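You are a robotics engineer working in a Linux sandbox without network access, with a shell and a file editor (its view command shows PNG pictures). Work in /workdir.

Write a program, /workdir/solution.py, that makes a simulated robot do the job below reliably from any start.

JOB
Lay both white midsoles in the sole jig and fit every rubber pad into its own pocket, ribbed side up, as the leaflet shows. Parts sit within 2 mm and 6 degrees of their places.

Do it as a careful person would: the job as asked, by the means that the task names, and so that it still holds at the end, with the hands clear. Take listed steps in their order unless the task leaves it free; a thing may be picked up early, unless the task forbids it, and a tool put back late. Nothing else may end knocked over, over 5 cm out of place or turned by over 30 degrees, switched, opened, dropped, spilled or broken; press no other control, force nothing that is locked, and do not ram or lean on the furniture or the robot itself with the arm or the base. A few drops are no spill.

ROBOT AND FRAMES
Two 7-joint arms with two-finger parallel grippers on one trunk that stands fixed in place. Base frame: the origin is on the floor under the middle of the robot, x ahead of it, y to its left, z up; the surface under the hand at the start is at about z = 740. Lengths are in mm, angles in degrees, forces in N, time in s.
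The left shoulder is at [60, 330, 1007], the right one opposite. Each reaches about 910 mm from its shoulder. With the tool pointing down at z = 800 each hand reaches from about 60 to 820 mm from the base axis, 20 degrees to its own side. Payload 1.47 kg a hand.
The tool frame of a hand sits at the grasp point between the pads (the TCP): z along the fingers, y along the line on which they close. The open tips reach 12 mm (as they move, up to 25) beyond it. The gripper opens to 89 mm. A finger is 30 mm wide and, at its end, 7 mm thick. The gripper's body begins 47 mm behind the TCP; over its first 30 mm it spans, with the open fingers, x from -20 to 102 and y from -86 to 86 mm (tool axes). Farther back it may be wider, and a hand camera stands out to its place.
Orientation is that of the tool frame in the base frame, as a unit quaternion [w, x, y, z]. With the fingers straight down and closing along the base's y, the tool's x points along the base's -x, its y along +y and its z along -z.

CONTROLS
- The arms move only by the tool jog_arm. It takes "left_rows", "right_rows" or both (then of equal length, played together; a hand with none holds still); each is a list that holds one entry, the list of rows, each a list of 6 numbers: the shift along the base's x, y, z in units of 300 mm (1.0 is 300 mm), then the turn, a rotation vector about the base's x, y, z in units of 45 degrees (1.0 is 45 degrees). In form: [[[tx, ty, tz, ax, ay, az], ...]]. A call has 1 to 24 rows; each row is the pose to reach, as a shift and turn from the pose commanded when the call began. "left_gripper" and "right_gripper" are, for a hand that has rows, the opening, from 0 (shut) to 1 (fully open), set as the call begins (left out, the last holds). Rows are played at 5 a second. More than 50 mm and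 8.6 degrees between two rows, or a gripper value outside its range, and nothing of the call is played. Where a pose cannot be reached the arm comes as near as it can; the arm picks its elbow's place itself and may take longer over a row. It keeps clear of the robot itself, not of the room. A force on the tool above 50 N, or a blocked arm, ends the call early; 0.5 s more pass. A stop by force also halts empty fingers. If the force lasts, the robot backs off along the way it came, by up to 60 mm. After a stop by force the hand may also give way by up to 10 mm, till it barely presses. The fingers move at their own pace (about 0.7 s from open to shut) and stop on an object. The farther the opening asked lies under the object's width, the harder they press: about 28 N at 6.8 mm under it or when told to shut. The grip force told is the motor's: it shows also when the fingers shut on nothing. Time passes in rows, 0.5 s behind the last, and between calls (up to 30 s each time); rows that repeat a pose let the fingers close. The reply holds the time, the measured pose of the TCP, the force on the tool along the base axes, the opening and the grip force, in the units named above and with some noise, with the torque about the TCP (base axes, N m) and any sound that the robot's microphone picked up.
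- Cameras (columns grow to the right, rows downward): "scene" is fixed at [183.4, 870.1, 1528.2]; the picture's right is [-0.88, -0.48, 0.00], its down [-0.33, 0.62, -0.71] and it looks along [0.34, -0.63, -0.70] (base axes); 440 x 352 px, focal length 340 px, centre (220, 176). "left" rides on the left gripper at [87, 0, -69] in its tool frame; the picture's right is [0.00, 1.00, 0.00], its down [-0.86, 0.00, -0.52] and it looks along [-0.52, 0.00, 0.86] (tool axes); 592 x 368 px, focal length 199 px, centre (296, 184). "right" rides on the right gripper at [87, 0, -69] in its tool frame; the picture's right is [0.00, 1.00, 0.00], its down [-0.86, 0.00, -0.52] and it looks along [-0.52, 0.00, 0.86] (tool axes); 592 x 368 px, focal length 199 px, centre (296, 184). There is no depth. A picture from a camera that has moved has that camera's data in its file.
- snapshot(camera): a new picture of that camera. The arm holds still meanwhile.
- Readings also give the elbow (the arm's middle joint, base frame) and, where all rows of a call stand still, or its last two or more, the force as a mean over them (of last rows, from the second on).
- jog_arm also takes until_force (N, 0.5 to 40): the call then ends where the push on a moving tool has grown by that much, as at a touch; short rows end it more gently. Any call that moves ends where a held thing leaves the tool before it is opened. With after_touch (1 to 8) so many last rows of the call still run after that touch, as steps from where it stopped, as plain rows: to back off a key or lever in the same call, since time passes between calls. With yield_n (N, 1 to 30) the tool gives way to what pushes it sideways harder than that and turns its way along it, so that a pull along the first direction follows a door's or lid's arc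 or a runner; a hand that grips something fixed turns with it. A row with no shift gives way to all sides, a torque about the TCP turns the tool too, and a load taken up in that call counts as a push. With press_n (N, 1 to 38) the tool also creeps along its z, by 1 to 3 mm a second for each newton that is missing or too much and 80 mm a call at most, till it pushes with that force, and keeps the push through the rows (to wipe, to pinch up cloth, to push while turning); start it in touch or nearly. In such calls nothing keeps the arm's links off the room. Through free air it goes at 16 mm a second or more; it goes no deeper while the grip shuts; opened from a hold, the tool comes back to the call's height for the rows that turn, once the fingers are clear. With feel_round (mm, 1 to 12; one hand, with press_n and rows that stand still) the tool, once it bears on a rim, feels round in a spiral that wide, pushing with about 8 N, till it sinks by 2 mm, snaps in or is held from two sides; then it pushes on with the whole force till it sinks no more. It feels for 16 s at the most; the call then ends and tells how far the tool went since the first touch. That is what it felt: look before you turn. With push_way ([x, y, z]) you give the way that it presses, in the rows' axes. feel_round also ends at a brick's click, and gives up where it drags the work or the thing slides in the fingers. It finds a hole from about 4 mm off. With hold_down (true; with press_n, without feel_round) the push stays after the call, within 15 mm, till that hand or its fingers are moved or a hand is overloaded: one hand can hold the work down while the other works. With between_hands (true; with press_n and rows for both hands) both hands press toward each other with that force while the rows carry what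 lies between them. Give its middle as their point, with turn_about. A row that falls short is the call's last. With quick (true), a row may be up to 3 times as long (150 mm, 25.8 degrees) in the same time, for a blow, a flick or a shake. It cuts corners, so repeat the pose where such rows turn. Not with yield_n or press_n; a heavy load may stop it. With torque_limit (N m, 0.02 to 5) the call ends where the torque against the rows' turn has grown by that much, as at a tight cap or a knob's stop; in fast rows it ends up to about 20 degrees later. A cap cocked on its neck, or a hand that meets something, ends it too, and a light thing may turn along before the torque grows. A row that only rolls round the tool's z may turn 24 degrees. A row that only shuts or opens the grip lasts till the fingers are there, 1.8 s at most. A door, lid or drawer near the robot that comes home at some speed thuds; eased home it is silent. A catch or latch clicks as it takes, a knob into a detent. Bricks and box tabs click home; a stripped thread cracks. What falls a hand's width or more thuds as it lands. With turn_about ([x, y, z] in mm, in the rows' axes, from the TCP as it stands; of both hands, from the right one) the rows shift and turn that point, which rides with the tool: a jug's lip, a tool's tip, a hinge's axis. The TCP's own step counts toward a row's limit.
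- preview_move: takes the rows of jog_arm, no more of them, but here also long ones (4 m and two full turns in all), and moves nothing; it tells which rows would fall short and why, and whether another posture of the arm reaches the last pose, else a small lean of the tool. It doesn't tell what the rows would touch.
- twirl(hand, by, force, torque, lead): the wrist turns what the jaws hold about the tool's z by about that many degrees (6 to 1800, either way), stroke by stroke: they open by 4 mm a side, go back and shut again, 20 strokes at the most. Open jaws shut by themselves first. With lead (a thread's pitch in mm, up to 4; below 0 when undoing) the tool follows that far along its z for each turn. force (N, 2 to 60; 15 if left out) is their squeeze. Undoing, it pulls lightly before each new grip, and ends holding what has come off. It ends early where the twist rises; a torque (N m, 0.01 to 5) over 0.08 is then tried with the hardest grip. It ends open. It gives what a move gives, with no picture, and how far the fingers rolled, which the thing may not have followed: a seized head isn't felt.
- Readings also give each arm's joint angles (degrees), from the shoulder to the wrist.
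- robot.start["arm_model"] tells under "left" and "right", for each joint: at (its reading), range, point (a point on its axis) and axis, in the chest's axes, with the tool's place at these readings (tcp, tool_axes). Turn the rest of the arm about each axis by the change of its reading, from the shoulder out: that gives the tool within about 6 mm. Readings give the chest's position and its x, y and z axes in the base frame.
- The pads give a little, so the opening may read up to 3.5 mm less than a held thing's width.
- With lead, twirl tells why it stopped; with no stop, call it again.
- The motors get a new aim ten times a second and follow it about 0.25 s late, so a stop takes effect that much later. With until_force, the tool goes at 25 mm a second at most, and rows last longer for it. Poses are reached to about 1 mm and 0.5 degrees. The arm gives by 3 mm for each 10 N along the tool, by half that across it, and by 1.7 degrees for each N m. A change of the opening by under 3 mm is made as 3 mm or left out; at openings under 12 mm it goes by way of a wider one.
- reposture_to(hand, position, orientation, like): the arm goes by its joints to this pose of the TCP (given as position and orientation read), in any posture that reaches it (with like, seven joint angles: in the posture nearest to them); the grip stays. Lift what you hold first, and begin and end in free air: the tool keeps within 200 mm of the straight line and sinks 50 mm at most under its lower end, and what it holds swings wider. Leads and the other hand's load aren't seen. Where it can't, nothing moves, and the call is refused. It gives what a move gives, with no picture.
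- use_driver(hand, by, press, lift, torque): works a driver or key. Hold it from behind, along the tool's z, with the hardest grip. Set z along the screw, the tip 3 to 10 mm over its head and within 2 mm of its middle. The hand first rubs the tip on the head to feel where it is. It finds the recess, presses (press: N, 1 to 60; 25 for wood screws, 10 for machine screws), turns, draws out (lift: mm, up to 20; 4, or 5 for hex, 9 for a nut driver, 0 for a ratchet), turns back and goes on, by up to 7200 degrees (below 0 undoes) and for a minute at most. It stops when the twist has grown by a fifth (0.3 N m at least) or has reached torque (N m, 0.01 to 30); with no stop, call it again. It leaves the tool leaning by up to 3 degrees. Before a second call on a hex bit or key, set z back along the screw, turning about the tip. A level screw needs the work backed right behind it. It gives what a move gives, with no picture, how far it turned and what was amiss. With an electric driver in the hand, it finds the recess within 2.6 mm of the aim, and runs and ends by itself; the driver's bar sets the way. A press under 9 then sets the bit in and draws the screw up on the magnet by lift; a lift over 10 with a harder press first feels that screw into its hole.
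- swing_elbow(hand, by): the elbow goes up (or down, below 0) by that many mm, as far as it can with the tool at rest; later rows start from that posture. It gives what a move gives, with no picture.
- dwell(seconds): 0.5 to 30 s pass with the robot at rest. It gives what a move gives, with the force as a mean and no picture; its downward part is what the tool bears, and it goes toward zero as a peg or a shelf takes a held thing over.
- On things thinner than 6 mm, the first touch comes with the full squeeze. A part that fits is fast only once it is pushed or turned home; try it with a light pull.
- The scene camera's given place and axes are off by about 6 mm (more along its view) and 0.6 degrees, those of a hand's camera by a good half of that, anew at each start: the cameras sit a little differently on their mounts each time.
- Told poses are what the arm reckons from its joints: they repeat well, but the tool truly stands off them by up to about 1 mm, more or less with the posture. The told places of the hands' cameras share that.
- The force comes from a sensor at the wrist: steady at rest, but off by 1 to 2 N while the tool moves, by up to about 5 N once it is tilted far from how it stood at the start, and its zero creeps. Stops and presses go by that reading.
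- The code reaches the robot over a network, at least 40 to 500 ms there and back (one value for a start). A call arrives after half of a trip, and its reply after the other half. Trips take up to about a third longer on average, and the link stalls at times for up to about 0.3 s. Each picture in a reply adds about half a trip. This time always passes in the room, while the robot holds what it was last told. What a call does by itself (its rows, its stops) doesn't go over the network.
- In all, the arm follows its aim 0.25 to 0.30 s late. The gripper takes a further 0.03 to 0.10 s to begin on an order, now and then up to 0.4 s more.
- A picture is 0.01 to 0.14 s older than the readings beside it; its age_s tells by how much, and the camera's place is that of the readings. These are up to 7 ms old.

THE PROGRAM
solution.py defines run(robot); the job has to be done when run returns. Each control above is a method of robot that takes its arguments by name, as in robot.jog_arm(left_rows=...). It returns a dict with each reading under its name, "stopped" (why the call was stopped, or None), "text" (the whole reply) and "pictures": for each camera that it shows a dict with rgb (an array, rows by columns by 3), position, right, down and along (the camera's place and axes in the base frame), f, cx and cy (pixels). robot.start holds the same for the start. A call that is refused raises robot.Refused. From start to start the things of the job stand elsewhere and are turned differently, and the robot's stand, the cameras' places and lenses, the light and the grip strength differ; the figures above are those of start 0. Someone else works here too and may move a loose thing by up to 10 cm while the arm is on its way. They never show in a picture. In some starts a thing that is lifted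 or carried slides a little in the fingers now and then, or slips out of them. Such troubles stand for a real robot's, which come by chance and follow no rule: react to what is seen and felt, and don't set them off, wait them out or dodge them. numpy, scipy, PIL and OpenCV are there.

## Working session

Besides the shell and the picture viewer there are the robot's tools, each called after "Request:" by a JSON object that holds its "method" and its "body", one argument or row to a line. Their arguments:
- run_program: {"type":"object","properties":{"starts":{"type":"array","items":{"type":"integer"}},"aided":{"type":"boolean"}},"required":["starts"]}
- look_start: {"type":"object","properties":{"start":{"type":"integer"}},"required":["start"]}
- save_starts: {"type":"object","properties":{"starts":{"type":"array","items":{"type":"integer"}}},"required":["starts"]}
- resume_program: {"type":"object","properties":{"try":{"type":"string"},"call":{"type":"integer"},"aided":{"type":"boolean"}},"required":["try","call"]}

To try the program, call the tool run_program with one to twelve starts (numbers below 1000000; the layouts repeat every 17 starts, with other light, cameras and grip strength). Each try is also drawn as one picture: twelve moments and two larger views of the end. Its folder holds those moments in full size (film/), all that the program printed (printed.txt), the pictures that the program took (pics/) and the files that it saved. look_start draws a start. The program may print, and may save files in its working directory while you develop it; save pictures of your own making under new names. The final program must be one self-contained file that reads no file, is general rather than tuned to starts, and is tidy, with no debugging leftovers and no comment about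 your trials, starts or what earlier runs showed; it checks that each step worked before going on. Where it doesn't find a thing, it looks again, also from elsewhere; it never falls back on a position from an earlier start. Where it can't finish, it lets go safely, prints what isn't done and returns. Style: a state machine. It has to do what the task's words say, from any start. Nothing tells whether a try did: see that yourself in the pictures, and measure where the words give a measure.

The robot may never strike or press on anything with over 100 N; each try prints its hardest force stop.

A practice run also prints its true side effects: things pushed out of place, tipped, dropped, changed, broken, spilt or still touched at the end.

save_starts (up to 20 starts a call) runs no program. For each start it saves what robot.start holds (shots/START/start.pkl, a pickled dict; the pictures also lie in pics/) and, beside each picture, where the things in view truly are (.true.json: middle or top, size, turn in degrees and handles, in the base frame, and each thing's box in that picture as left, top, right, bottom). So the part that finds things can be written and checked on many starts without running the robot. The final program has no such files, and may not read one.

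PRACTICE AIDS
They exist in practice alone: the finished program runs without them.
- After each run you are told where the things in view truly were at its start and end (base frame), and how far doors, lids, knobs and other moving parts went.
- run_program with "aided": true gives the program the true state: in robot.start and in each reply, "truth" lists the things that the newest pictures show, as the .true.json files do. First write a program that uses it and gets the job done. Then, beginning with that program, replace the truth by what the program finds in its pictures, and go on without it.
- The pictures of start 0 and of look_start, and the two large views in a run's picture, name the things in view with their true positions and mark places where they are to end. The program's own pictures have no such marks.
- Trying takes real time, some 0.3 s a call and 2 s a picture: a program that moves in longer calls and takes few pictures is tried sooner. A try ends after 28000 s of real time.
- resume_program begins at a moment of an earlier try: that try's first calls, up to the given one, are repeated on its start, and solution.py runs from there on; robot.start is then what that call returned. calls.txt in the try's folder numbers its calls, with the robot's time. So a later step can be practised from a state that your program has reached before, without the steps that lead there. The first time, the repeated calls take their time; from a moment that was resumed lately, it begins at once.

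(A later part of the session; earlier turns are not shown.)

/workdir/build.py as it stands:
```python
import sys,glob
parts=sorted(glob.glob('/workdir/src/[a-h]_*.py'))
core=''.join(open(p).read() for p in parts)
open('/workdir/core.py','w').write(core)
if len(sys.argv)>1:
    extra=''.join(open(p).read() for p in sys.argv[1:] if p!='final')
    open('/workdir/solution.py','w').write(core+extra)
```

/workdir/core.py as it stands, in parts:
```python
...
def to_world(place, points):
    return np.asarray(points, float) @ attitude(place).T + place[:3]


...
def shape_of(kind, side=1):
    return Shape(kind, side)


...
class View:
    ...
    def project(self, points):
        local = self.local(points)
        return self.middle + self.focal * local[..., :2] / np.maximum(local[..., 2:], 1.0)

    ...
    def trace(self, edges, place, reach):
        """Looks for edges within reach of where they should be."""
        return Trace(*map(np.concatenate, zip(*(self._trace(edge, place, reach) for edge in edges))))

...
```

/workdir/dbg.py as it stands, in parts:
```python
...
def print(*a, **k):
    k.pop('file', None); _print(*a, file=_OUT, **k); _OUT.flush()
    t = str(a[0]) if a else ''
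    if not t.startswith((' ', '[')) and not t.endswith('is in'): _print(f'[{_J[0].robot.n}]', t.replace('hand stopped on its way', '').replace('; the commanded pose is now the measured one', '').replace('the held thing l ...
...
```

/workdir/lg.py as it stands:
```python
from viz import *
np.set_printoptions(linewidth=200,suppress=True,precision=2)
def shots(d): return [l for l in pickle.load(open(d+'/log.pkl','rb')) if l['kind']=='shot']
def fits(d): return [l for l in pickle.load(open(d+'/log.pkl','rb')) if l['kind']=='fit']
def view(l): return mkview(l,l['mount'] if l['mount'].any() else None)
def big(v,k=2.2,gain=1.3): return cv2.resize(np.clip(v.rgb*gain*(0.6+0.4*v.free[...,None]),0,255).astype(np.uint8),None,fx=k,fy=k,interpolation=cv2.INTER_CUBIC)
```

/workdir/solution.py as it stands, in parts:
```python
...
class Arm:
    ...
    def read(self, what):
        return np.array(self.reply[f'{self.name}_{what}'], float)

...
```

```bash
cd /workdir && cat src/c_arm.py
```

```text
# ---------------------------------------------------------------- the arms

FULL_OPENING = 88.9
TIP_AT_OPENING = {0: 24.4, 12.9: 25.1, 26.9: 24.9, 39.9: 24.3, 52.8: 22.5, 70.7: 18.4, FULL_OPENING: 12.2}
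SHOULDER, WRIST_BACK, WRIST_OUT, STRETCH = np.array([60.0, 330.0, 1007.0]), 247.0, 76.0, 640.0
POINTING_DOWN = np.diag([-1.0, 1.0, -1.0])


def tip_length(opening):
    """How far the finger tips reach beyond the TCP."""
    return float(np.interp(opening, *zip(*TIP_AT_OPENING.items())))


def block(xs, ys, zs):
    return np.array(list(product(xs, ys, zs)), float)


def finger_solids(opening):
    """The fingers and their levers as convex solids in the tool frame."""
    tip, face = tip_length(opening), opening / 2
    solids = [block((-15, 15), (face, face + 7), (tip, tip - 12)),
              block((-15, 15), (face, face + 12.5), (tip - 11, tip - 44)),
              np.vstack([block((-16, 16), (face + 4, face + 24), (tip - 34, tip - 50)),
                         block((-16, 16), (5, min(face + 51, 86)), (-47, -62))])]
    return solids + [solid * (1, -1, 1) for solid in solids]


def finger_points(opening):
    """Points all round the ends of both fingers, in the tool frame."""
    tip, face = tip_length(opening), opening / 2
    finger = np.vstack([block(range(-15, 16, 6), (face, face + 7), tip - np.array([0, 4, 8])),
                        block(range(-15, 16, 6), (face, face + 12.5), tip - np.array([11, 20, 30, 40]))])
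    return np.vstack([finger, finger * (1, -1, 1)])


FINGER_FACE = block(np.arange(-15, 15.1), (0,), np.arange(-12, 0.1, 0.5))
PALM = block((-26, 26), (-55, 55), (-47, -90))
HAND_BULK = np.vstack([block((-26, 0, 26), (-55, -20, 20, 55), (-47, -68)),
                       block((-38, 0, 38), (-55, -20, 20, 55), (-90, -120, -150)),
                       block((60, 85, 110), (-13, 13), (-63, -97)), block((-58,), (-20, 20), (-80, -117)),
                       block((-42, 0, 42), (-42, 0, 42), (-180, -215, -250, -290))])


class Pose(namedtuple('Pose', 'xyz yaw lean')):
    """A tool pose. At yaw 0 the camera rides on the robot's side; lean is the way and angle the tips swing out."""

    @property
    def axes(self):
        return rotation((self.lean[1], -self.lean[0], 0)) @ rotation((0, 0, self.yaw)) @ POINTING_DOWN

    def moved(self, x=0.0, y=0.0, z=0.0):
        return self._replace(xyz=self.xyz + (x, y, z))

    def at_z(self, z):
        return self.moved(z=z - self.xyz[2])

    def world(self, points):
        return np.asarray(points, float) @ self.axes.T + self.xyz

    def toward(self, other, share):
        return Pose(*(a + (b - a) * share for a, b in zip(self, other)))

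    def gap_to(self, other):
        return float(np.abs(np.hstack(self) - np.hstack(other)).max())

    def steps_to(self, other, stride, turn):
        angle = abs(other.yaw - self.yaw) + np.linalg.norm(other.lean - self.lean)
        count = int(max(1, np.ceil(np.linalg.norm(other.xyz - self.xyz) / stride), np.ceil(angle / turn)))
        return [self.toward(other, (k + 1) / count) for k in range(count)]

    def overhang(self, opening):
        """How far the lowest corner of the fingers lies under the TCP."""
        return self.xyz[2] - self.world(np.vstack(finger_solids(opening)[::3]))[:, 2].min()


def upright(xyz, yaw):
    return Pose(np.array(xyz, float), float(yaw), np.zeros(2))


def pose_from(xyz, axes, near_yaw):
    lean = np.degrees(np.arctan2(np.linalg.norm(axes[:2, 2]), -axes[2, 2])) * heading(bearing(axes[:, 2]))
    yaw = -bearing(Pose(xyz, 0.0, lean).axes.T @ axes[:, 0])
    return Pose(xyz, near_yaw + wrap(yaw - near_yaw), lean)


class Arm:
    def __init__(self, robot, name):
        self.robot, self.name, self.side = robot, name, 1 if name == 'left' else -1
        self.shoulder = SHOULDER * (1, self.side, 1)
        self.reply, self.mount = robot.start, np.zeros(6)
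        turn = self.side * (self.read('joint angles')[6] + 180)
        self.aim = upright(self.read('position'), self.outward(self.read('position')) + turn)
        self.aim = self.home = self.pose
        camera = robot.start['pictures'][name]
        axes = Rotation.from_matrix([camera['right'], camera['down'], camera['along']]).as_matrix()
        self.eye, self.lens = (camera['position'] - self.aim.xyz) @ self.aim.axes, axes @ self.aim.axes

    def read(self, what):
        return np.array(self.reply[f'{self.name}_{what}'], float)

    @property
    def opening(self):
        return float(self.read('gripper_width'))

    @property
    def pose(self):
        axes = Rotation.from_quat(np.roll(self.read('orientation'), -1)).as_matrix()
        return pose_from(self.read('position'), axes, self.aim.yaw)

    def outward(self, xy):
        return bearing(np.asarray(xy[:2]) - self.shoulder[:2])

    def unwound(self, pose):
        """The same pose, with its yaw counted within the range of the wrist."""
        out = self.outward(pose.xyz)
        return pose._replace(yaw=out + self.side * (self.side * (pose.yaw - out) % 360))

    def slack(self, pose):
        """How much farther the arm could stretch, and how much farther the wrist could turn."""
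        along = pose.axes[:, 2]
        wrist = pose.xyz - WRIST_BACK * along - self.shoulder
        axial = wrist @ along
        radial = np.linalg.norm(wrist - axial * along) - WRIST_OUT
        out = self.outward(pose.xyz)
        turn = self.side * (pose.yaw - out)
        sideways = abs(pose.lean @ heading(out + 90))
        return min(STRETCH - np.hypot(axial, radial), radial - 130), min(turn, 360 - turn) - 12 - sideways

    def reaches(self, pose):
        return min(self.slack(pose)) >= 0

    def play(self, poses, opening=None, force=None):
        """Runs through the poses, or until a force is felt; returns why it stopped early, if it did."""
        options = {'until_force': force} if force else {}
        if opening is not None:
            options[f'{self.name}_gripper'] = float(np.clip(opening / FULL_OPENING, 0, 1))
        for first in range(0, len(poses), 20):
            part = poses[first:first + 20]
            turns = Rotation.from_matrix([pose.axes @ self.aim.axes.T for pose in part]).as_rotvec(degrees=True)
            rows = [np.r_[(pose.xyz - self.aim.xyz) / 300, turn / 45].tolist() for pose, turn in zip(part, turns)]
            self.reply = self.robot.jog_arm(**{f'{self.name}_rows': [rows]}, **options)
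            self.aim = part[-1]
            stopped = self.reply['stopped']
            if stopped or 'out of reach' in self.reply['text'] or (not force and self.pose.gap_to(self.aim) > 4):
                self.aim = self.pose
                return stopped or 'short of its goal'
        return None

    def move(self, *goals, opening=None, stride=40):
        poses = []
        for begin, goal in zip((self.aim, *goals), goals):
            poses += begin.steps_to(goal, stride, 8)
        return self.play(poses + poses[-1:], opening)

    def set_opening(self, opening):
        self.play([self.aim] * 3, opening)

    def touch(self, goal, force):
        """Goes down toward the goal until the tool meets something, and rests on it; tells whether it did."""
        if self.play(self.aim.steps_to(goal, 1.5, 8), force=force):
            return True
        held_up = self.pose.xyz[2] - self.aim.xyz[2]
        if held_up > 2:
            self.play([self.aim.moved(z=held_up)])
        return held_up > 2

    @property
    def swivel(self):
        """How far the elbow stands to the side of its upright posture."""
        return abs((self.read('elbow') - self.shoulder)[:2] @ heading(self.outward(self.aim.xyz) + 90))

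    @property
    def winding(self):
        """How far the upper arm or the forearm is rolled out of its upright posture."""
        return np.abs(self.read('joint angles')[[2, 4]]).max()

    def raise_elbow(self):
        self.reply = self.robot.swing_elbow(hand=self.name, by=300)
        self.aim = self.pose

    def reposture(self):
        """Takes up the upright posture anew; the tool swings about on the way."""
        out = self.outward(self.aim.xyz)
        like = np.array([-self.side * out, 5, 0, 115, 0, 60, self.side * (self.aim.yaw - out) - 180])
        self.reply = self.robot.reposture_to(hand=self.name, position=self.read('position').tolist(),
                                             orientation=self.read('orientation').tolist(), like=like.tolist())
        self.aim = self.unwound(self.pose)

    def look(self):
        picture, pose = self.robot.snapshot(camera=self.name)['pictures'][self.name], self.pose
        view = View(picture, (pose.world(self.eye), self.lens @ pose.axes.T), self.mount)
        for solid in (*finger_solids(self.opening), PALM):
            view.hide(pose.world(solid), 1 if self.mount.any() else 7)
        return view
```

```bash
cd /workdir && python res.py 037_start117 547 "j.uncentred={1,-1}" && python -c "import ast;ast.parse(open('solution.py').read())" && echo ok
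```

```text
ok
```

Request:
{"method": "resume_program", "body": {
  "try": "037_start117",
  "call": 547,
  "aided": true
}}

```text
start 117: the program ran to its end; ended at 1429 s after 60 calls; force stops 0; side effects: none; picture: runs/041_start117/film.png
truly, at the start (base frame, mm): sole jig middle [590.0, 60.0, 753.0], turned -90.0 degrees; midsole middle [557.0, 248.0, 749.0], turned -95.0 degrees; heel pad middle [648.0, 354.0, 745.0], turned 38.0 degrees; arch plate middle [342.0, 341.0, 745.0], turned 69.0 degrees; inner ball pad middle [599.0, -240.0, 745.0], turned -62.0 degrees; outer ball pad middle [665.0, 456.0, 745.0], turned 64.0 degrees; flex pad middle [649.0, -315.0, 745.0], turned 14.0 degrees; toe pad middle [514.0, 357.0, 745.0], turned 40.0 degrees; midsole middle [598.0, -136.0, 749.0], turned -82.0 degrees; heel pad middle [805.0, -278.0, 745.0], turned -45.0 degrees; arch plate middle [503.0, -228.0, 745.0], turned -75.0 degrees; inner ball pad middle [720.0, 392.0, 745.0], turned -152.0 degrees; outer ball pad middle [459.0, -326.0, 745.0], turned 24.0 degrees; flex pad middle [540.0, 438.0, 745.0], turned 91.0 degrees; toe pad middle [358.0, -15.0, 745.0], turned -8.0 degrees; leaflet middle [840.0, 104.0, 873.0], turned -94.0 degrees
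truly, at the end (base frame, mm): sole jig middle [590.0, 60.0, 753.0], turned -90.0 degrees; midsole middle [592.0, 115.0, 761.0], turned -90.0 degrees; heel pad middle [516.0, 117.0, 770.0], turned -90.0 degrees; arch plate middle [573.0, 121.0, 770.0], turned -90.0 degrees; inner ball pad middle [630.0, 97.0, 770.0], turned -91.0 degrees; outer ball pad middle [621.0, 134.0, 770.0], turned -90.0 degrees; flex pad middle [653.0, 115.0, 770.0], turned -90.0 degrees; toe pad middle [677.0, 114.0, 770.0], turned -91.0 degrees; midsole middle [593.0, 4.0, 761.0], turned -89.0 degrees; heel pad middle [517.0, 1.0, 770.0], turned -90.0 degrees; arch plate middle [574.0, -1.0, 770.0], turned -89.0 degrees; inner ball pad middle [630.0, 22.0, 770.0], turned -89.0 degrees; outer ball pad middle [622.0, -15.0, 770.0], turned -89.0 degrees; flex pad middle [654.0, 5.0, 770.0], turned -89.0 degrees; toe pad middle [677.0, 6.0, 770.0], turned -89.0 degrees
[60] All parts are in their places.
```

```bash
cd /workdir && cut -c1-200 runs/041_start117/full.txt | head -80; python t56.py 041 | cut -c1-200; python t56.py 037_start117 | cut -c1-200
```

```text
[0 t=1286] choose table 740.47 jig [590.8, 59.3, 740.5, 270.1] leaflet [744.5, 109.0, 740.5, -94.0] []
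[0 t=1286] gauge_sole 
     keys ['stopped', 'text', 'taken', 'truth', 'pictures']
     fit refit_sole q 1.0 n 117 mis 0.02 d [-0.0, 0.1, 0.0, -0.1, 0.0, -0.0]
     fit gauge_sole q 0.98 n 289 mis 0.03 d [-0.4, 0.3, 0.0, -0.1, 0.0, 0.0]
[4 t=1296] centre CREEP [(1, [0.23, 1.08, -0.14]), (-1, [2.14, 1.39, 0.77])]left[0.0, 0.0]
     STOPTEXT 6 stopped in row 6 (left hand): the force on the tool changed by as much as was asked; the commanded pose now lies on the row's line, as far along as the tool got
     touch [579.4, 113.8, 787.9] f [-0.4, 0.0, 0.2] w 88.9 
[8 t=1307] gauge_sole 
     fit refit_sole q 1.0 n 112 mis 0.02 d [-0.4, -0.3, 0.0, -0.1, 0.0, -0.0]
     fit gauge_sole q 0.99 n 291 mis 0.03 d [0.4, -0.3, 0.0, 0.0, 0.0, -0.0]
[10 t=1309] centre CREEP [(1, [0.26, 0.27, -0.22]), (-1, [1.88, 0.96, 0.75])]left[0.0, 0.0]
     touch [578.8, 113.1, 788.0] f [-0.7, 0.1, 0.1] w 88.9 
[14 t=1320] gauge_sole 
     fit refit_sole q 1.0 n 118 mis 0.02 d [-0.3, 0.6, 0.0, 0.5, 0.0, 0.0]
     fit gauge_sole q 0.99 n 290 mis 0.03 d [0.1, -0.1, 0.0, 0.0, 0.0, -0.0]
[16 t=1323] centre CREEP [(1, [-0.46, -0.15, 0.26]), (-1, [1.76, 0.81, 0.73])]left[0.0, 0.0]
     touch [578.2, 113.8, 788.0] f [-0.2, 0.1, 0.4] w 88.9 
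[20 t=1333] gauge_sole 
     fit refit_sole q 1.0 n 103 mis 0.02 d [0.4, 0.0, 0.0, -0.5, 0.0, -0.0]
     fit gauge_sole q 0.99 n 284 mis 0.03 d [0.0, 0.3, 0.0, -0.0, 0.0, -0.0]
[22 t=1335] centre CREEP [(1, [-0.21, 0.21, -0.25]), (-1, [2.01, 0.82, 0.75])]left[0.0, 0.0]
     touch [578.7, 114.0, 788.0] f [0.2, -0.1, 0.0] w 88.9 
[26 t=1346] gauge_sole 
[26 t=1346] choose CREEP [(1, [-0.21, 0.21, -0.25]), (-1, [2.01, 0.82, 0.75])]left[0.0, 0.0]
[26 t=1346] gauge_sole 
     fit refit_sole q 1.0 n 106 mis 0.02 d [0.3, 0.8, 0.0, -0.0, 0.0, 0.0]
     fit gauge_sole q 0.85 n 282 mis 0.25 d [-0.1, -1.6, 0.0, 0.2, -0.0, 0.0]
[29 t=1353] centre CREEP [(1, [-1.77, 0.48, -0.41]), (-1, [-0.39, 1.08, 0.57])]left[0.0, 0.0]
     touch [580.0, 3.9, 788.0] f [-0.6, 0.3, 0.1] w 88.9 
[33 t=1364] gauge_sole 
     fit refit_sole q 1.0 n 118 mis 0.02 d [-1.0, -0.4, 0.0, -0.1, -0.0, -0.0]
     fit gauge_sole q 0.66 n 290 mis 0.35 d [-0.7, -1.3, 0.0, 0.4, -0.0, 0.0]
[35 t=1367] centre CREEP [(1, [-3.03, 1.61, -0.85]), (-1, [-1.29, 0.34, -0.01])]left[0.0, 0.0]
     touch [578.0, 3.6, 788.1] f [-0.4, -0.2, 0.1] w 88.9 
[39 t=1378] gauge_sole 
     fit refit_sole q 1.0 n 125 mis 0.02 d [0.7, -0.5, 0.0, -0.0, 0.0, -0.0]
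     fit gauge_sole q 0.74 n 286 mis 0.19 d [0.6, -2.1, 0.0, -0.6, -0.0, 0.0]
[41 t=1380] centre CREEP [(1, [-5.19, 0.47, -0.3]), (-1, [-2.91, 1.0, 0.5])]left[0.0, 0.0]
     touch [579.3, 3.0, 787.8] f [0.3, 0.2, 0.2] w 88.9 
[45 t=1391] gauge_sole 
     fit refit_sole q 1.0 n 119 mis 0.02 d [-0.2, 0.2, 0.0, 0.2, 0.0, 0.0]
     fit gauge_sole q 0.75 n 287 mis 0.22 d [-0.3, -0.0, 0.0, 0.1, -0.0, 0.0]
[47 t=1394] centre CREEP [(1, [-5.24, 0.81, -0.36]), (-1, [-3.13, 0.97, 0.61])]left[0.0, 0.0]
     touch [579.4, 3.6, 787.7] f [-0.2, 0.0, -0.2] w 88.9 
[51 t=1406] gauge_sole 
[51 t=1406] choose CREEP [(1, [-5.24, 0.81, -0.36]), (-1, [-3.13, 0.97, 0.61])]left[0.0, 0.0]
[51 t=1406] inspect 
     fit refit_sole q 1.0 n 115 mis 0.02 d [0.2, -0.4, 0.0, 0.0, -0.0, -0.0]
     fit refit_sole q 1.0 n 113 mis 0.03 d [0.0, -0.0, 0.0, 0.0, -0.0, -0.0]
     fit shows_seated q 0.99 n 171 mis 0.01 d [0.1, -0.2, 0.0, 0.0, -0.0, -0.0]
     fit refit_sole q 1.0 n 113 mis 0.03 d [0.0, 0.0, 0.0, -0.0, -0.0, -0.0]
     fit shows_seated q 1.0 n 194 mis 0.01 d [0.4, -0.4, -0.0, -0.1, -0.0, 0.0]
     fit refit_sole q 1.0 n 113 mis 0.03 d [-0.0, -0.0, 0.0, -0.0, -0.0, -0.0]
     fit shows_seated q 0.94 n 83 mis 0.07 d [-0.5, -0.3, 0.0, 0.1, -0.0, 0.0]
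     fit refit_sole q 1.0 n 113 mis 0.03 d [-0.0, -0.0, 0.0, 0.0, -0.0, -0.0]
     fit shows_seated q 0.98 n 101 mis 0.02 d [-0.5, -0.2, 0.0, -0.2, -0.0, 0.0]
     fit refit_sole q 1.0 n 113 mis 0.03 d [0.0, 0.0, 0.0, 0.0, -0.0, -0.0]
     fit shows_seated q 1.0 n 97 mis 0.01 d [-0.2, 0.0, 0.0, -0.4, 0.0, -0.0]
     fit refit_sole q 1.0 n 113 mis 0.03 d [-0.0, -0.0, 0.0, -0.0, -0.0, -0.0]
     fit shows_seated q 0.98 n 59 mis 0.03 d [-0.4, -0.2, 0.0, 0.1, -0.0, 0.0]
     fit refit_sole q 1.0 n 120 mis 0.03 d [-0.0, -0.0, 0.0, 0.1, -0.0, -0.0]
     fit refit_sole q 1.0 n 119 mis 0.03 d [-0.0, 0.0, 0.0, -0.0, -0.0, -0.0]
     fit shows_seated q 0.98 n 171 mis 0.05 d [0.2, -0.0, -0.0, 0.1, 0.0, 0.0]
     fit refit_sole q 1.0 n 119 mis 0.03 d [0.0, -0.0, 0.0, 0.0, -0.0, -0.0]
     fit shows_seated q 1.0 n 194 mis 0.02 d [0.4, -0.5, -0.0, -0.1, -0.0, -0.0]
     fit refit_sole q 1.0 n 119 mis 0.03 d [-0.0, -0.0, 0.0, -0.0, -0.0, -0.0]
     fit shows_seated q 0.87 n 112 mis 0.18 d [-0.4, -0.4, 0.0, -0.8, 0.0, 0.0]
     fit refit_sole q 1.0 n 119 mis 0.03 d [0.0, 0.0, 0.0, 0.0, -0.0, -0.0]
     fit shows_seated q 1.0 n 112 mis 0.02 d [-0.6, -0.7, -0.0, -0.5, 0.0, -0.0]
     fit refit_sole q 1.0 n 119 mis 0.03 d [-0.0, -0.0, 0.0, -0.0, -0.0, -0.0]
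     fit shows_seated q 0.97 n 97 mis 0.03 d [-0.4, -0.0, 0.0, 0.2, 0.0, 0.0]
     fit refit_sole q 1.0 n 119 mis 0.03 d [0.0, 0.0, 0.0, 0.0, -0.0, -0.0]
     fit shows_seated q 0.99 n 79 mis 0.04 d [-0.3, -0.3, -0.0, 0.1, -0.0, -0.0]
[55 t=1412] finish 
All parts are in their places.
041_start117 12 [[-0.8, 0.4, 0.0], [-1.8, 1.4, -1.0]]
sole mean [-1.26  0.88 -0.5 ] min [-1.76  0.38 -1.  ] max [-0.76  1.38  0.  ]
arch mean [  0.39  -0.08   0.   770.     0.  ] min [ -0.28  -0.12  -0.   770.     0.  ] max [  1.05  -0.04  -0.   770.     0.  ]
heel mean [ -0.1   -0.29   0.5  770.     0.  ] min [ -0.26  -0.31   0.   770.     0.  ] max [  0.07  -0.27   1.   770.     0.  ]
outer mean [ -0.05  -0.24   0.   770.     0.  ] min [ -0.3   -0.41  -0.   770.     0.  ] max [  0.21  -0.07  -0.   770.     0.  ]
inner mean [ -0.08  -0.2   -0.5  770.     0.  ] min [ -0.41  -0.54  -1.   770.     0.  ] max [  0.24   0.15  -0.   770.     0.  ]
toe mean [  0.67   1.15  -0.5  770.     0.  ] min [  0.44   0.66  -1.   770.     0.  ] max [  0.91   1.64  -0.   770.     0.  ]
flex mean [  0.22   0.56   0.   770.     0.  ] min [  0.19   0.55  -0.   770.     0.  ] max [  0.25   0.56  -0.   770.     0.  ]
{'name': 'sole jig', 'centre': [590.0, 60.0, 753.0], 'size': [230.0, 250.0, 26.0], 'yaw': -90.0, 'tilt': 0, 'foot_top_z': [740.0, 766.0]}
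037_start117 12 [[0.2, 1.4, 0.0], [-1.8, 1.4, -1.0]]
sole mean [-0.76  1.38 -0.5 ] min [-1.76  1.38 -1.  ] max [0.24 1.38 0.  ]
arch mean [  0.39  -0.08   0.   770.     0.  ] min [ -0.28  -0.12  -0.   770.     0.  ] max [  1.05  -0.04  -0.   770.     0.  ]
heel mean [  0.4   -0.28   0.   770.     0.  ] min [ -0.26  -0.29  -0.   770.     0.  ] max [  1.07  -0.27  -0.   770.     0.  ]
outer mean [ -0.05  -0.24  -1.   770.     0.  ] min [ -0.3   -0.41  -1.   770.     0.  ] max [  0.21  -0.07  -1.   770.     0.  ]
inner mean [ -0.08  -0.19   0.   770.     0.  ] min [ -0.76  -0.52  -0.   770.     0.  ] max [  0.59   0.15  -0.   770.     0.  ]
toe mean [  0.17   1.15   0.   770.     0.  ] min [ -0.09   0.66  -0.   770.     0.  ] max [  0.44   1.64  -0.   770.     0.  ]
flex mean [ -0.28   0.56   0.   770.     0.  ] min [ -0.75   0.55  -0.   770.     0.  ] max [  0.19   0.56  -0.   770.     0.  ]
{'name': 'sole jig', 'centre': [590.0, 60.0, 753.0], 'size': [230.0, 250.0, 26.0], 'yaw': -90.0, 'tilt': 0, 'foot_top_z': [740.0, 766.0]}
```

```bash
cd /workdir && cat mos.py | head -30; cat lg.py; sed -n 1,260p src/a_model.py | cut -c1-170 | grep -v "^ *(\?-\?[0-9]" | head -230
```

```text
import sys,glob,cv2,numpy as np,json
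d=sys.argv[1]; ims=[]
for n in sys.argv[2:]:
    p=glob.glob(f'runs/{d}/pics/{int(n):03d}_*.png')[0]; im=np.clip(cv2.imread(p)*1.4,0,255).astype(np.uint8)[:300,66:526].copy()
    cv2.putText(im,f"{n} {json.load(open(p[:-3]+'json'))['position']}",(5,15),0,0.45,(0,255,255),1); ims.append(im)
while len(ims)%3: ims.append(ims[0]*0)
cv2.imwrite('m1.png',np.vstack([np.hstack(ims[i:i+3]) for i in range(0,len(ims),3)]))
from viz import *
np.set_printoptions(linewidth=200,suppress=True,precision=2)
def shots(d): return [l for l in pickle.load(open(d+'/log.pkl','rb')) if l['kind']=='shot']
def fits(d): return [l for l in pickle.load(open(d+'/log.pkl','rb')) if l['kind']=='fit']
def view(l): return mkview(l,l['mount'] if l['mount'].any() else None)
def big(v,k=2.2,gain=1.3): return cv2.resize(np.clip(v.rgb*gain*(0.6+0.4*v.free[...,None]),0,255).astype(np.uint8),None,fx=k,fy=k,interpolation=cv2.INTER_CUBIC)
"""Lays both midsoles in the sole jig and fits the twelve rubber pads, in the leaflet's order.

Lengths are in mm, angles in degrees. The place of a thing is [x, y, z of its foot, yaw, tilt about x, tilt about y].
"""
from collections import Counter, namedtuple
from copy import copy
from functools import lru_cache
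from itertools import product

import cv2
import numpy as np
from scipy.ndimage import gaussian_filter1d
from scipy.optimize import least_squares
from scipy.spatial.distance import cdist
from scipy.spatial.transform import Rotation

# ---------------------------------------------------------------- the parts

# Seen from above with the toe toward +y; side -1 is the mirror image. Polygons run clockwise.
SOLE = [(4.7, 104.8), (14.7, 102.9), (23.3, 97.4), (30.4, 90.1), (35.3, 81.2), (38.1, 71.4), (39.3, 61.2),
POCKETS = {
    'arch': [(-16.12, -41.43), (-22.16, 3.51), (10.72, 3.5), (4.66, -41.37)],
    'heel': [(-9.89, -98.91), (-20.07, -89.35), (-23.66, -71.84), (-22.62, -52.44), (19.23, -52.45),
    'outer': [(-31.05, 11.21), (-34.96, 26.84), (-35.16, 39.15), (-3.29, 46.93), (-3.25, 18.14)],
    'inner': [(0.88, 19.21), (0.8, 48.11), (34.72, 56.49), (34.05, 41.78), (29.35, 26.34)],
    'toe': [(-29.48, 66.64), (-23.24, 79.29), (-15.99, 87.81), (2.92, 100.08), (8.8, 99.92), (16.58, 96.49),
    'flex': [(-35.05, 43.19), (-34.84, 53.26), (-32.25, 61.83), (31.49, 77.7), (34.55, 60.54)]}
GROOVE_AT = {'arch': -2.15, 'heel': -58.45, 'outer': 38.4, 'inner': 46.95, 'toe': 93.15, 'flex': 69.85}
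GROOVE_PITCH = 6.0
# Colour as a share of the table's.
COLOURS = {'arch': (0.25, 0.39, 0.71), 'heel': (0.21, 0.21, 0.21), 'outer': (0.52, 0.525, 0.545),
           'inner': (0.97, 0.49, 0.21), 'toe': (0.72, 0.25, 0.23), 'flex': (0.23, 0.52, 0.51)}
PLATE_COLOUR, SOLE_COLOUR, POCKET_COLOUR = (0.50, 0.56, 0.63), (1.14, 1.09, 1.03), (0.77, 0.69, 0.54)
# The grip (x, y, line of closing) with which the fingers have room at the part's seat.
SEAT_GRIPS = {'sole': (-4.0, -17.0, 0), 'arch': (-5.7, -19.0, 90), 'heel': (-1.7, -75.7, 90),
              'outer': (-18.3, 29.0, 103.9), 'inner': (16.8, 37.7, 103.9), 'toe': (4.0, 86.5, 103.9),
              'flex': (-0.3, 60.5, 103.9)}
ORDER = ('sole', 'arch', 'heel', 'outer', 'inner', 'toe', 'flex')
JIG_SIZE, JIG_HEIGHT, JIG_BEVEL, JIG_BED, PIN_HEIGHT, PIN_RADIUS = (230.0, 250.0), 12.0, 0.8, (-54.24, 1.62), 14.0, 4.0
PINS = [(-23.1, 97.75), (-78.0, 93.6), (-10.1, 46.9), (-98.3, 41.3), (-77.8, -96.25), (-33.6, -96.25)]
SOLE_HEIGHT, POCKET_DEPTH, PAD_HEIGHT, RIB_HEIGHT, PAD_PLAY, PAD_CORNER = 18.0, 5.0, 10.0, 1.2, 0.55, 1.8
LEAFLET_WIDTH, LEAFLET_DEPTH, LEAFLET_HEIGHT, LEAFLET_LEAN = 420.0, 193.0, 265.0, 63.0
LEAFLET_PATCHES = [[(-92, 35), (-65, 131), (43, 113), (18, 15)], [(79, 15), (79, 120), (174, 120), (174, 15)],
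                   [(-190, 168), (-175, 231), (-102, 220), (-119, 156)]]
RED, BLUE, GREY = np.array([1.0, 0, 0]), np.array([0, 0, 1.0]), np.full(3, 1 / 3)
SIDES, ALIKE = (1, -1), ('arch', 'heel')


def heading(angle):
    return np.array([np.cos(np.radians(angle)), np.sin(np.radians(angle))])


def bearing(vector):
    return np.degrees(np.arctan2(vector[1], vector[0]))


def wrap(angle):
    return (angle + 180) % 360 - 180


def turned(points, angle):
    c, s = heading(angle)
    return np.asarray(points, float) @ np.array([[c, s], [-s, c]])


def at_height(points, z):
    return np.column_stack([points, np.broadcast_to(z, len(points))])


def rotation(vector):
    return cv2.Rodrigues(np.radians(np.array(vector, float)))[0]


def attitude(place):
    return rotation((0, 0, place[3])) @ rotation((place[4], place[5], 0))


def to_world(place, points):
    return np.asarray(points, float) @ attitude(place).T + place[:3]


def place_from(origin, axes):
    *_, z, w = Rotation.from_matrix(axes).as_quat()
    yaw = wrap(2 * bearing((w, z)))
    return np.r_[origin, yaw, Rotation.from_matrix(rotation((0, 0, -yaw)) @ axes).as_rotvec(degrees=True)[:2]]


def flat_place(xy, z, yaw):
    return np.array([xy[0], xy[1], z, yaw, 0.0, 0.0])


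def shifted(place, xy, z):
    """The level place at xy and z in the frame of another."""
    return flat_place(place[:2] + turned(xy, place[3]), place[2] + z, place[3])


def tilt_of(place):
    return float(np.linalg.norm(place[4:]))


def apart(place, other):
    """The level distance and the turn between two places."""
    return np.linalg.norm(place[:2] - other[:2]), abs(wrap(place[3] - other[3]))


def box(half_x, half_y):
    return np.array([(-half_x, -half_y), (-half_x, half_y), (half_x, half_y), (half_x, -half_y)], float)


def mirrored(polygon, side):
    return (np.array(polygon, float) * (side, 1))[::side]


def side_normals(polygon):
    along = np.roll(polygon, -1, 0) - polygon
    return along[:, ::-1] * (-1, 1) / np.linalg.norm(along, axis=1)[:, None]


def grown(polygon, by):
    after = side_normals(polygon)
    before = np.roll(after, 1, 0)
    return polygon + by * (before + after) / (1 + (before * after).sum(1))[:, None]


def rounded(polygon, radius):
    after = side_normals(polygon)
    points = []
    for centre, first, last in zip(grown(polygon, -radius), np.roll(after, 1, 0), after):
        sweep = wrap(bearing(last) - bearing(first))
        steps = np.linspace(0, sweep, 2 + int(abs(sweep) / 25))
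        points += [centre + radius * heading(bearing(first) + step) for step in steps]
    return np.array(points)


def along_outline(polygon, spacing, corner_gap=0.0):
    """Evenly spaced points on a polygon, and their outward normals."""
    ends = np.r_[0, np.cumsum(np.linalg.norm(np.roll(polygon, -1, 0) - polygon, axis=1))]
    way = np.arange(spacing / 2, ends[-1], spacing)
    edge = np.searchsorted(ends, way) - 1
    keep = np.minimum(way - ends[edge], ends[edge + 1] - way) >= corner_gap
    closed = np.vstack([polygon, polygon[:1]])
    points = np.column_stack([np.interp(way, ends, closed[:, k]) for k in (0, 1)])
    return points[keep], side_normals(polygon)[edge[keep]]


def depth_inside(polygon, points):
    """How far each point lies inside the polygon (negative outside)."""
    contour = np.asarray(polygon, np.float32)
    return np.array([cv2.pointPolygonTest(contour, (float(x), float(y)), True) for x, y in points])


def hull_of(points):
    return cv2.convexHull(np.asarray(points, np.float32), clockwise=True)[:, 0].astype(float)


def gap_outside(polygon, points):
    """How far each point keeps off the convex hull of a polygon, at least (negative inside)."""
    hull = hull_of(polygon)
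    normals = side_normals(hull)
    return (points[:, :2] @ normals.T - (hull * normals).sum(1)).max(1)


# An edge to be looked for in a picture. look: 'rise' or 'fall' of brightness along the normals, or a 'light' or
# 'dark' line. Where a wall faces the camera, the edge shows at the height `foot`.
Edge = namedtuple('Edge', 'points normals z foot channel look')
Grip = namedtuple('Grip', 'point line width skew')


class Shape:
    """One kind of part, in its own frame: what it looks like and how it is held."""

    def __init__(self, kind, side):
        self.kind, self.side = kind, side
        self.seat = np.zeros(2)
        {'jig': self._jig, 'sole': self._sole}.get(kind, self._pad)()
        self.radius = np.linalg.norm(self.outline, axis=1).max()

    def _jig(self):
        self.outline, self.height = box(JIG_SIZE[0] / 2, JIG_SIZE[1] / 2), JIG_HEIGHT
        self.rim = Edge(*along_outline(grown(self.outline, -JIG_BEVEL), 3, 5), JIG_HEIGHT, 0, RED, 'rise')
        self.pins = [pin + box(PIN_RADIUS, PIN_RADIUS) for side in SIDES for pin in mirrored(PINS, side)]
        self.beds = {side: mirrored(np.add(SOLE, JIG_BED), side) for side in SIDES}
        self.lines = {side: Edge(*along_outline(bed, 2.5), JIG_HEIGHT, JIG_HEIGHT, RED, 'light')
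                      for side, bed in self.beds.items()}
        self.edges = [self.rim, *self.lines.values()]
        self.shades = [(self.outline, -0.5)]
        self.shades += [(grown(bed, by), by / 1.8) for bed in self.beds.values() for by in (0.9, -0.9)]

    def _sole(self):
        self.outline, self.height = mirrored(SOLE, self.side), SOLE_HEIGHT
        self.seat = np.multiply(JIG_BED, (self.side, 1))
        self.pockets = {kind: mirrored(pocket, self.side) for kind, pocket in POCKETS.items()}
        self.rim = Edge(*along_outline(self.outline, 2.5), SOLE_HEIGHT, SOLE_HEIGHT, BLUE, 'fall')
        self.lips = {kind: Edge(*along_outline(pocket, 2, 1.5), SOLE_HEIGHT, SOLE_HEIGHT, BLUE, 'rise')
                     for kind, pocket in self.pockets.items()}
        self.edges = [self.rim, *self.lips.values()]
        self.shades = [(self.outline, 0.4), *((pocket, -0.2) for pocket in self.pockets.values())]
        self.grips = [self._seat_grip(np.zeros(2))]

    def _pad(self):
        pocket = mirrored(POCKETS[self.kind], self.side)
        self.seat = (pocket.min(0) + pocket.max(0)) / 2
        self.outline, self.height = rounded(grown(pocket - self.seat, -PAD_PLAY), PAD_CORNER), PAD_HEIGHT
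        colour = np.array(COLOURS[self.kind])
        dim, self.vivid = np.eye(3)[[colour.argmin(), colour.argmax()]] if np.ptp(colour) > 0.1 else (1.5 * GREY, GREY)
        self.against_table = dim - 0.5 * self.vivid
        rows = (GROOVE_AT[self.kind] - self.seat[1]) % GROOVE_PITCH + GROOVE_PITCH * np.arange(-5, 5)
        points = np.array(list(product(np.arange(-36.0, 36.0), rows)))
        between_ribs = np.minimum(*[depth_inside(self.outline, points + (0, dy)) for dy in (-2, 2)]) > 1.3
        grooves = points[between_ribs]
        shoulder = PAD_HEIGHT - RIB_HEIGHT
        self.rim = Edge(*along_outline(self.outline, 0.8), shoulder, 0, self.against_table, 'rise')
        middle = PAD_HEIGHT - RIB_HEIGHT / 2
        self.ribs = Edge(grooves, np.tile([0.0, 1.0], (len(grooves), 1)), middle, middle, self.vivid, 'dark')
        self.edges = [self.rim]  # the ribs do not show to a camera that looks along them at a slant
        self.shades = [(point + box(0.5, 0.9), -1.0) for point in grooves]
        self.grips = [self._seat_grip(self.seat)]
        self.grips += [grip for grip in map(self._free_grip, range(0, 180, 6)) if grip.skew < 27]

    def _seat_grip(self, origin):
        x, y, line = SEAT_GRIPS[self.kind]
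        point, line = np.array([x * self.side, y]) - origin, line * self.side
        local = turned(along_outline(self.outline, 0.5)[0] - point, -line)
        across = local[np.abs(local[:, 1]) < 15, 0]
        return Grip(point + heading(line) * (across.min() + across.max()) / 2, line, np.ptp(across), 0.0)

    def _free_grip(self, line):
        """The grip along this line; skew is how far the spots that the jaws meet are from facing each other."""
        across, along = turned(along_outline(self.outline, 0.5)[0], -line).T
        spots = along[across < across.min() + 0.8], along[across > across.max() - 0.8]
```

```bash
cd /workdir && cat src/b_vision.py; grep -n "def hide_fitted" -A14 src/d_room.py
```

```text
# ---------------------------------------------------------------- seeing

Fit = namedtuple('Fit', 'place quality count misfit')
# Points of a model, the pixels where they were found, the pixel normals, how clear each is, pixels per mm, polarity.
Trace = namedtuple('Trace', 'points pixels across weight scale rise')


def fill(mask, polygon, value):
    cv2.fillPoly(mask, [np.round(np.clip(polygon, -2e4, 2e4) * 16).astype(np.int32)], value, cv2.LINE_8, 4)


def blur(image, sigma):
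    return cv2.GaussianBlur(image, (0, 0), sigma)


class Sheet:
    """A level square raster in the base frame; columns run along x, rows along y."""

    def __init__(self, centre, half, z, cell):
        self.cell, self.z, self.size = cell, z, 2 * int(half / cell) + 1
        self.origin = np.asarray(centre[:2], float) - cell * (self.size // 2)

    def points(self):
        x, y = np.meshgrid(*(start + self.cell * np.arange(self.size) for start in self.origin))
        return np.dstack([x, y, np.full_like(x, self.z)])

    def cells(self, xy):
        return (np.asarray(xy) - self.origin) / self.cell

    def xy(self, column, row):
        return self.origin + self.cell * np.array([column, row], float)

    def values(self, raster, points):
        cells = np.clip(np.round(self.cells(points[..., :2])), 0, self.size - 1).astype(int)
        return raster[cells[..., 1], cells[..., 0]]


class View:
    """A picture with its camera, corrected for how the camera sits on its mount."""

    def __init__(self, picture, told, mount):
        self.rgb = picture['rgb'].astype(np.float32)
        self.free = np.ones(self.rgb.shape[:2], np.uint8)
        self.focal, self.middle = picture['f'], np.array([picture['cx'], picture['cy']]) - 0.5
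        self.told = told
        self.eye, self.axes = self.camera(mount)

    def camera(self, mount):
        eye, axes = self.told
        return eye + mount[:3] @ axes, rotation(mount[3:]) @ axes

    def local(self, points):
        return (points - self.eye) @ self.axes.T

    def project(self, points):
        local = self.local(points)
        return self.middle + self.focal * local[..., :2] / np.maximum(local[..., 2:], 1.0)

    def hide(self, solid, margin=2):
        """Marks what a convex solid covers as not to be used."""
        cover = np.zeros_like(self.free)
        fill(cover, hull_of(self.project(solid)), 1)
        self.free = self.free & (cv2.dilate(cover, np.ones((2 * margin + 1,) * 2, np.uint8)) == 0)

    def sample(self, pixels):
        grid = np.clip(pixels, -9, 9999).astype(np.float32)
        values = cv2.remap(self.rgb, grid, None, cv2.INTER_CUBIC, borderMode=cv2.BORDER_REPLICATE)
        return np.maximum(values, 1.0), cv2.remap(self.free, grid, None, cv2.INTER_NEAREST) > 0

    def from_above(self, sheet, slant=62):
        """The picture laid onto a level sheet, and where it is valid."""
        points = sheet.points()
        values, valid = self.sample(self.project(points))
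        radius = (self.eye[2] - sheet.z) * np.tan(np.radians(slant))
        return values, valid & (np.linalg.norm(points[..., :2] - self.eye[:2], axis=2) < radius)

    def trace(self, edges, place, reach):
        """Looks for edges within reach of where they should be."""
        return Trace(*map(np.concatenate, zip(*(self._trace(edge, place, reach) for edge in edges))))

    def _trace(self, edge, place, reach):
        normals = at_height(edge.normals, 0) @ attitude(place).T
        facing = ((self.eye - to_world(place, at_height(edge.points, edge.z))) * normals).sum(1) > 0
        points = at_height(edge.points, np.where(facing, edge.foot, edge.z))
        world = to_world(place, points)
        pixels = self.project(world)
        tangent = self.project(world + np.cross(attitude(place)[:, 2], normals) * 0.2) - pixels
        across = tangent[:, ::-1] * (1, -1) / (np.linalg.norm(tangent, axis=1)[:, None] + 1e-9)
        scale = ((self.project(world + normals * 0.2) - pixels) * across).sum(1) / 0.2
        across, scale = across * np.sign(scale)[:, None], np.abs(scale)
        limit = np.clip(reach * scale, 1.2, 20)
        steps = np.arange(-np.ceil(limit.max()) - 4, np.ceil(limit.max()) + 4.1, 0.25)
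        colours, valid = self.sample(pixels[:, None] + steps[:, None] * across[:, None])
        values = colours @ edge.channel / colours.mean((1, 2))[:, None]
        rise = np.full(len(points), {'rise': 1.0, 'fall': -1.0}.get(edge.look, 0.0))
        if rise.any():
            answer = gaussian_filter1d(values, 3.0, order=1) * 8 * rise[:, None]
        else:
            sigma = 4 * np.clip(0.6 * np.median(scale), 0.8, 2)
            answer = gaussian_filter1d(values, sigma, order=2) * sigma ** 2 * (2 if edge.look == 'dark' else -2)
        spread = np.abs(steps) / limit[:, None]
        best = np.where(spread <= 1, answer * (1 - 0.4 * spread ** 2), -9).argmax(1)
        before, peak, after = (answer[np.arange(len(best)), best + k] for k in (-1, 0, 1))
        bend = np.maximum(2 * peak - before - after, 1e-9)
        offset = steps[best] + 0.25 * np.clip((after - before) / (2 * bend), -1, 1)
        seen = (valid | (np.abs(steps) > np.minimum(limit, 3)[:, None] + 1)).all(1) & valid[np.arange(len(best)), best]
        weight = np.clip((peak - 0.015) / 0.05, 0, 1)
        return [part[seen] for part in (points, pixels + offset[:, None] * across, across, weight, scale, rise)]


def fit_edges(views, edges, start, spread, reaches, turn=0.0):
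    """Moves a model from start until its edges meet those in the pictures.

    spread is the doubt in each number of the place, with x and y turned by `turn`. Blur makes dark things look a
    little larger or smaller; that swell, in pixels, is found along with the place.
    """
    ways = np.diag(np.maximum([*spread, 0.4], 1e-4))
    ways[:2, :2] = turned(ways[:2, :2], turn)
    first, steps = np.r_[start, 0.0], np.zeros(7)

    def gaps(found, at):
        return np.concatenate([((view.project(to_world(at[:6], trace.points)) - trace.pixels) * trace.across).sum(1)
                               + at[6] * trace.rise for view, trace in zip(views, found)])

    for reach in (*reaches, None):
        guess = first + steps @ ways
        found = [view.trace(edges, guess[:6], reach or 2.2) for view in views]
        weight, scale = np.concatenate([(trace.weight, trace.scale) for trace in found], 1)
        if weight.sum() < 12:
            return Fit(guess[:6], 0.0, len(weight), 9.0)
        for _ in range(3 if reach else 0):
            guess = first + steps @ ways
            gap = gaps(found, guess)
            slope = np.column_stack([(gaps(found, guess + 0.01 * way) - gap) / 0.01 for way in ways])
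            trust = weight / (1 + (gap / np.maximum(0.3 * reach * scale, 0.4)) ** 2) * 100 / weight.sum()
            stiffness = slope.T @ (slope * trust[:, None]) + np.eye(7)
            steps = steps - np.linalg.solve(stiffness, slope.T @ (trust * gap) + steps)
    gap = np.abs(gaps(found, guess)) / np.maximum(scale, 1.3)
    return Fit(guess[:6], float(np.mean((gap < 0.6) & (weight > 0.3))), len(gap),
               float(np.average(np.minimum(gap, 1.2) ** 2, weights=weight)))


def band_pass(image, valid, fine, coarse):
    mask = valid.astype(np.float32)
    return mask * (blur(image * mask, fine) / (blur(mask, fine) + 1e-6)
                   - blur(image * mask, coarse) / (blur(mask, coarse) + 1e-6))


@lru_cache(maxsize=None)
def pattern(shape, cell, coarse):
    """How a part looks from above after band_pass, and the area that counts; drawn four times finer."""
    sheet = Sheet((0, 0), shape.radius + 4 * coarse, 0, cell / 4)
    image, area = np.zeros((2, sheet.size, sheet.size), np.float32)
    for polygon, shade in shape.shades:
        fill(image, sheet.cells(polygon), shade)
    fill(area, sheet.cells(shape.outline), 1)
    area = cv2.dilate(area, cv2.getStructuringElement(cv2.MORPH_ELLIPSE, (2 * int(1.2 * coarse / sheet.cell) + 1,) * 2))
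    return (blur(image, 3.5) - blur(image, coarse / sheet.cell)) * area, area


def match(image, valid, shape, sheet, yaws, coarse):
    """Slides and turns a part's pattern over an image on the sheet: (score, place) for each yaw, the best first."""
    image = np.clip(band_pass(image.astype(np.float32), valid, 0.7, coarse / sheet.cell), -0.25, 0.25)
    fine, area = pattern(shape, sheet.cell, coarse)
    half, flags = int((shape.radius + 1.5 * coarse) / sheet.cell), cv2.INTER_LINEAR | cv2.WARP_INVERSE_MAP
    results = []
    for yaw in yaws:
        c, s = 4 * heading(yaw)
        warp = np.array([[c, s, len(fine) // 2 - half * (c + s)], [-s, c, len(fine) // 2 - half * (c - s)]])
        kernel, support = (cv2.warpAffine(part, warp, (2 * half + 1,) * 2, flags=flags) for part in (fine, area))
        energy = cv2.filter2D(image ** 2 + 1e-4, -1, support, borderType=cv2.BORDER_CONSTANT)
        score = cv2.filter2D(image, -1, kernel, borderType=cv2.BORDER_CONSTANT)
        score /= np.sqrt(np.maximum(energy, 1e-4 * support.sum()) * (kernel ** 2).sum())
        _, best, _, cell = cv2.minMaxLoc(score)
        results.append((best, flat_place(sheet.xy(*cell), sheet.z - shape.height, yaw)))
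    return sorted(results, key=lambda result: -result[0])
66:    def hide_fitted(self, view, kinds, but=None):
67-        for kind, side in self.fitted - {but}:
68-            if kind in kinds:
69-                view.hide(shape_of(kind, side).solid(self.seat(kind, side), 0 if kind == 'sole' else POCKET_DEPTH), 1)
70-
71-    def obstacles(self, but):
72-        """Outlines and heights of all that lies on the table."""
73-        jig, solids = shape_of('jig'), [thing.solid for thing in self.loose if thing is not but]
74-        found = [(solid[:, :2], solid[:, 2].max()) for solid in solids]
75-        found += [(self.jig[:2] + turned(grown(bed, 7), self.jig[3]), self.table + 35) for bed in jig.beds.values()]
76-        return [*found, (jig.footprint(self.jig), self.table + JIG_HEIGHT)]
77-
78-    def relief(self, sheet, but):
79-        """The height of what is known to lie on each cell of a sheet."""
80-        jig = shape_of('jig')
```

```bash
cd /workdir && cat > t66.py <<'E'
from lg import *
import sys
d='runs/'+sys.argv[1]; S=[l for l in shots(d) if l['state']=='gauge_sole']; ims=[]
for k in map(int,sys.argv[2:]):
    l=S[k]; v=view(l); J=l['jig']
    im=cv2.resize(np.clip(v.rgb*1.2,0,255).astype(np.uint8),None,fx=2,fy=2,interpolation=cv2.INTER_CUBIC)
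    rim=shape_of('jig').rim
    tr=v.trace([rim],J,3)
    for p,w in zip(tr.pixels,tr.weight): cv2.circle(im,tuple(np.round((p+0.25)*2).astype(int)),1,(255,0,0) if w>0.3 else (255,255,0),-1)
    for p in v.project(to_world(J,tr.points))[::3]: cv2.circle(im,tuple(np.round((p+0.25)*2).astype(int)),1,(0,255,0),-1)
    print(k,v.eye,J); ims.append(im[:,150:1050])
cv2.imwrite('m1.png',np.hstack(ims)[...,::-1])
E
python t66.py 041_start117 0 4
```

```text
0 [ 589.61  139.12 1000.08] [590.78  59.29 740.47 270.06  -0.     0.  ]
4 [ 593.05  -21.77 1000.34] [590.94  59.49 740.47 270.02   0.    -0.  ]
```

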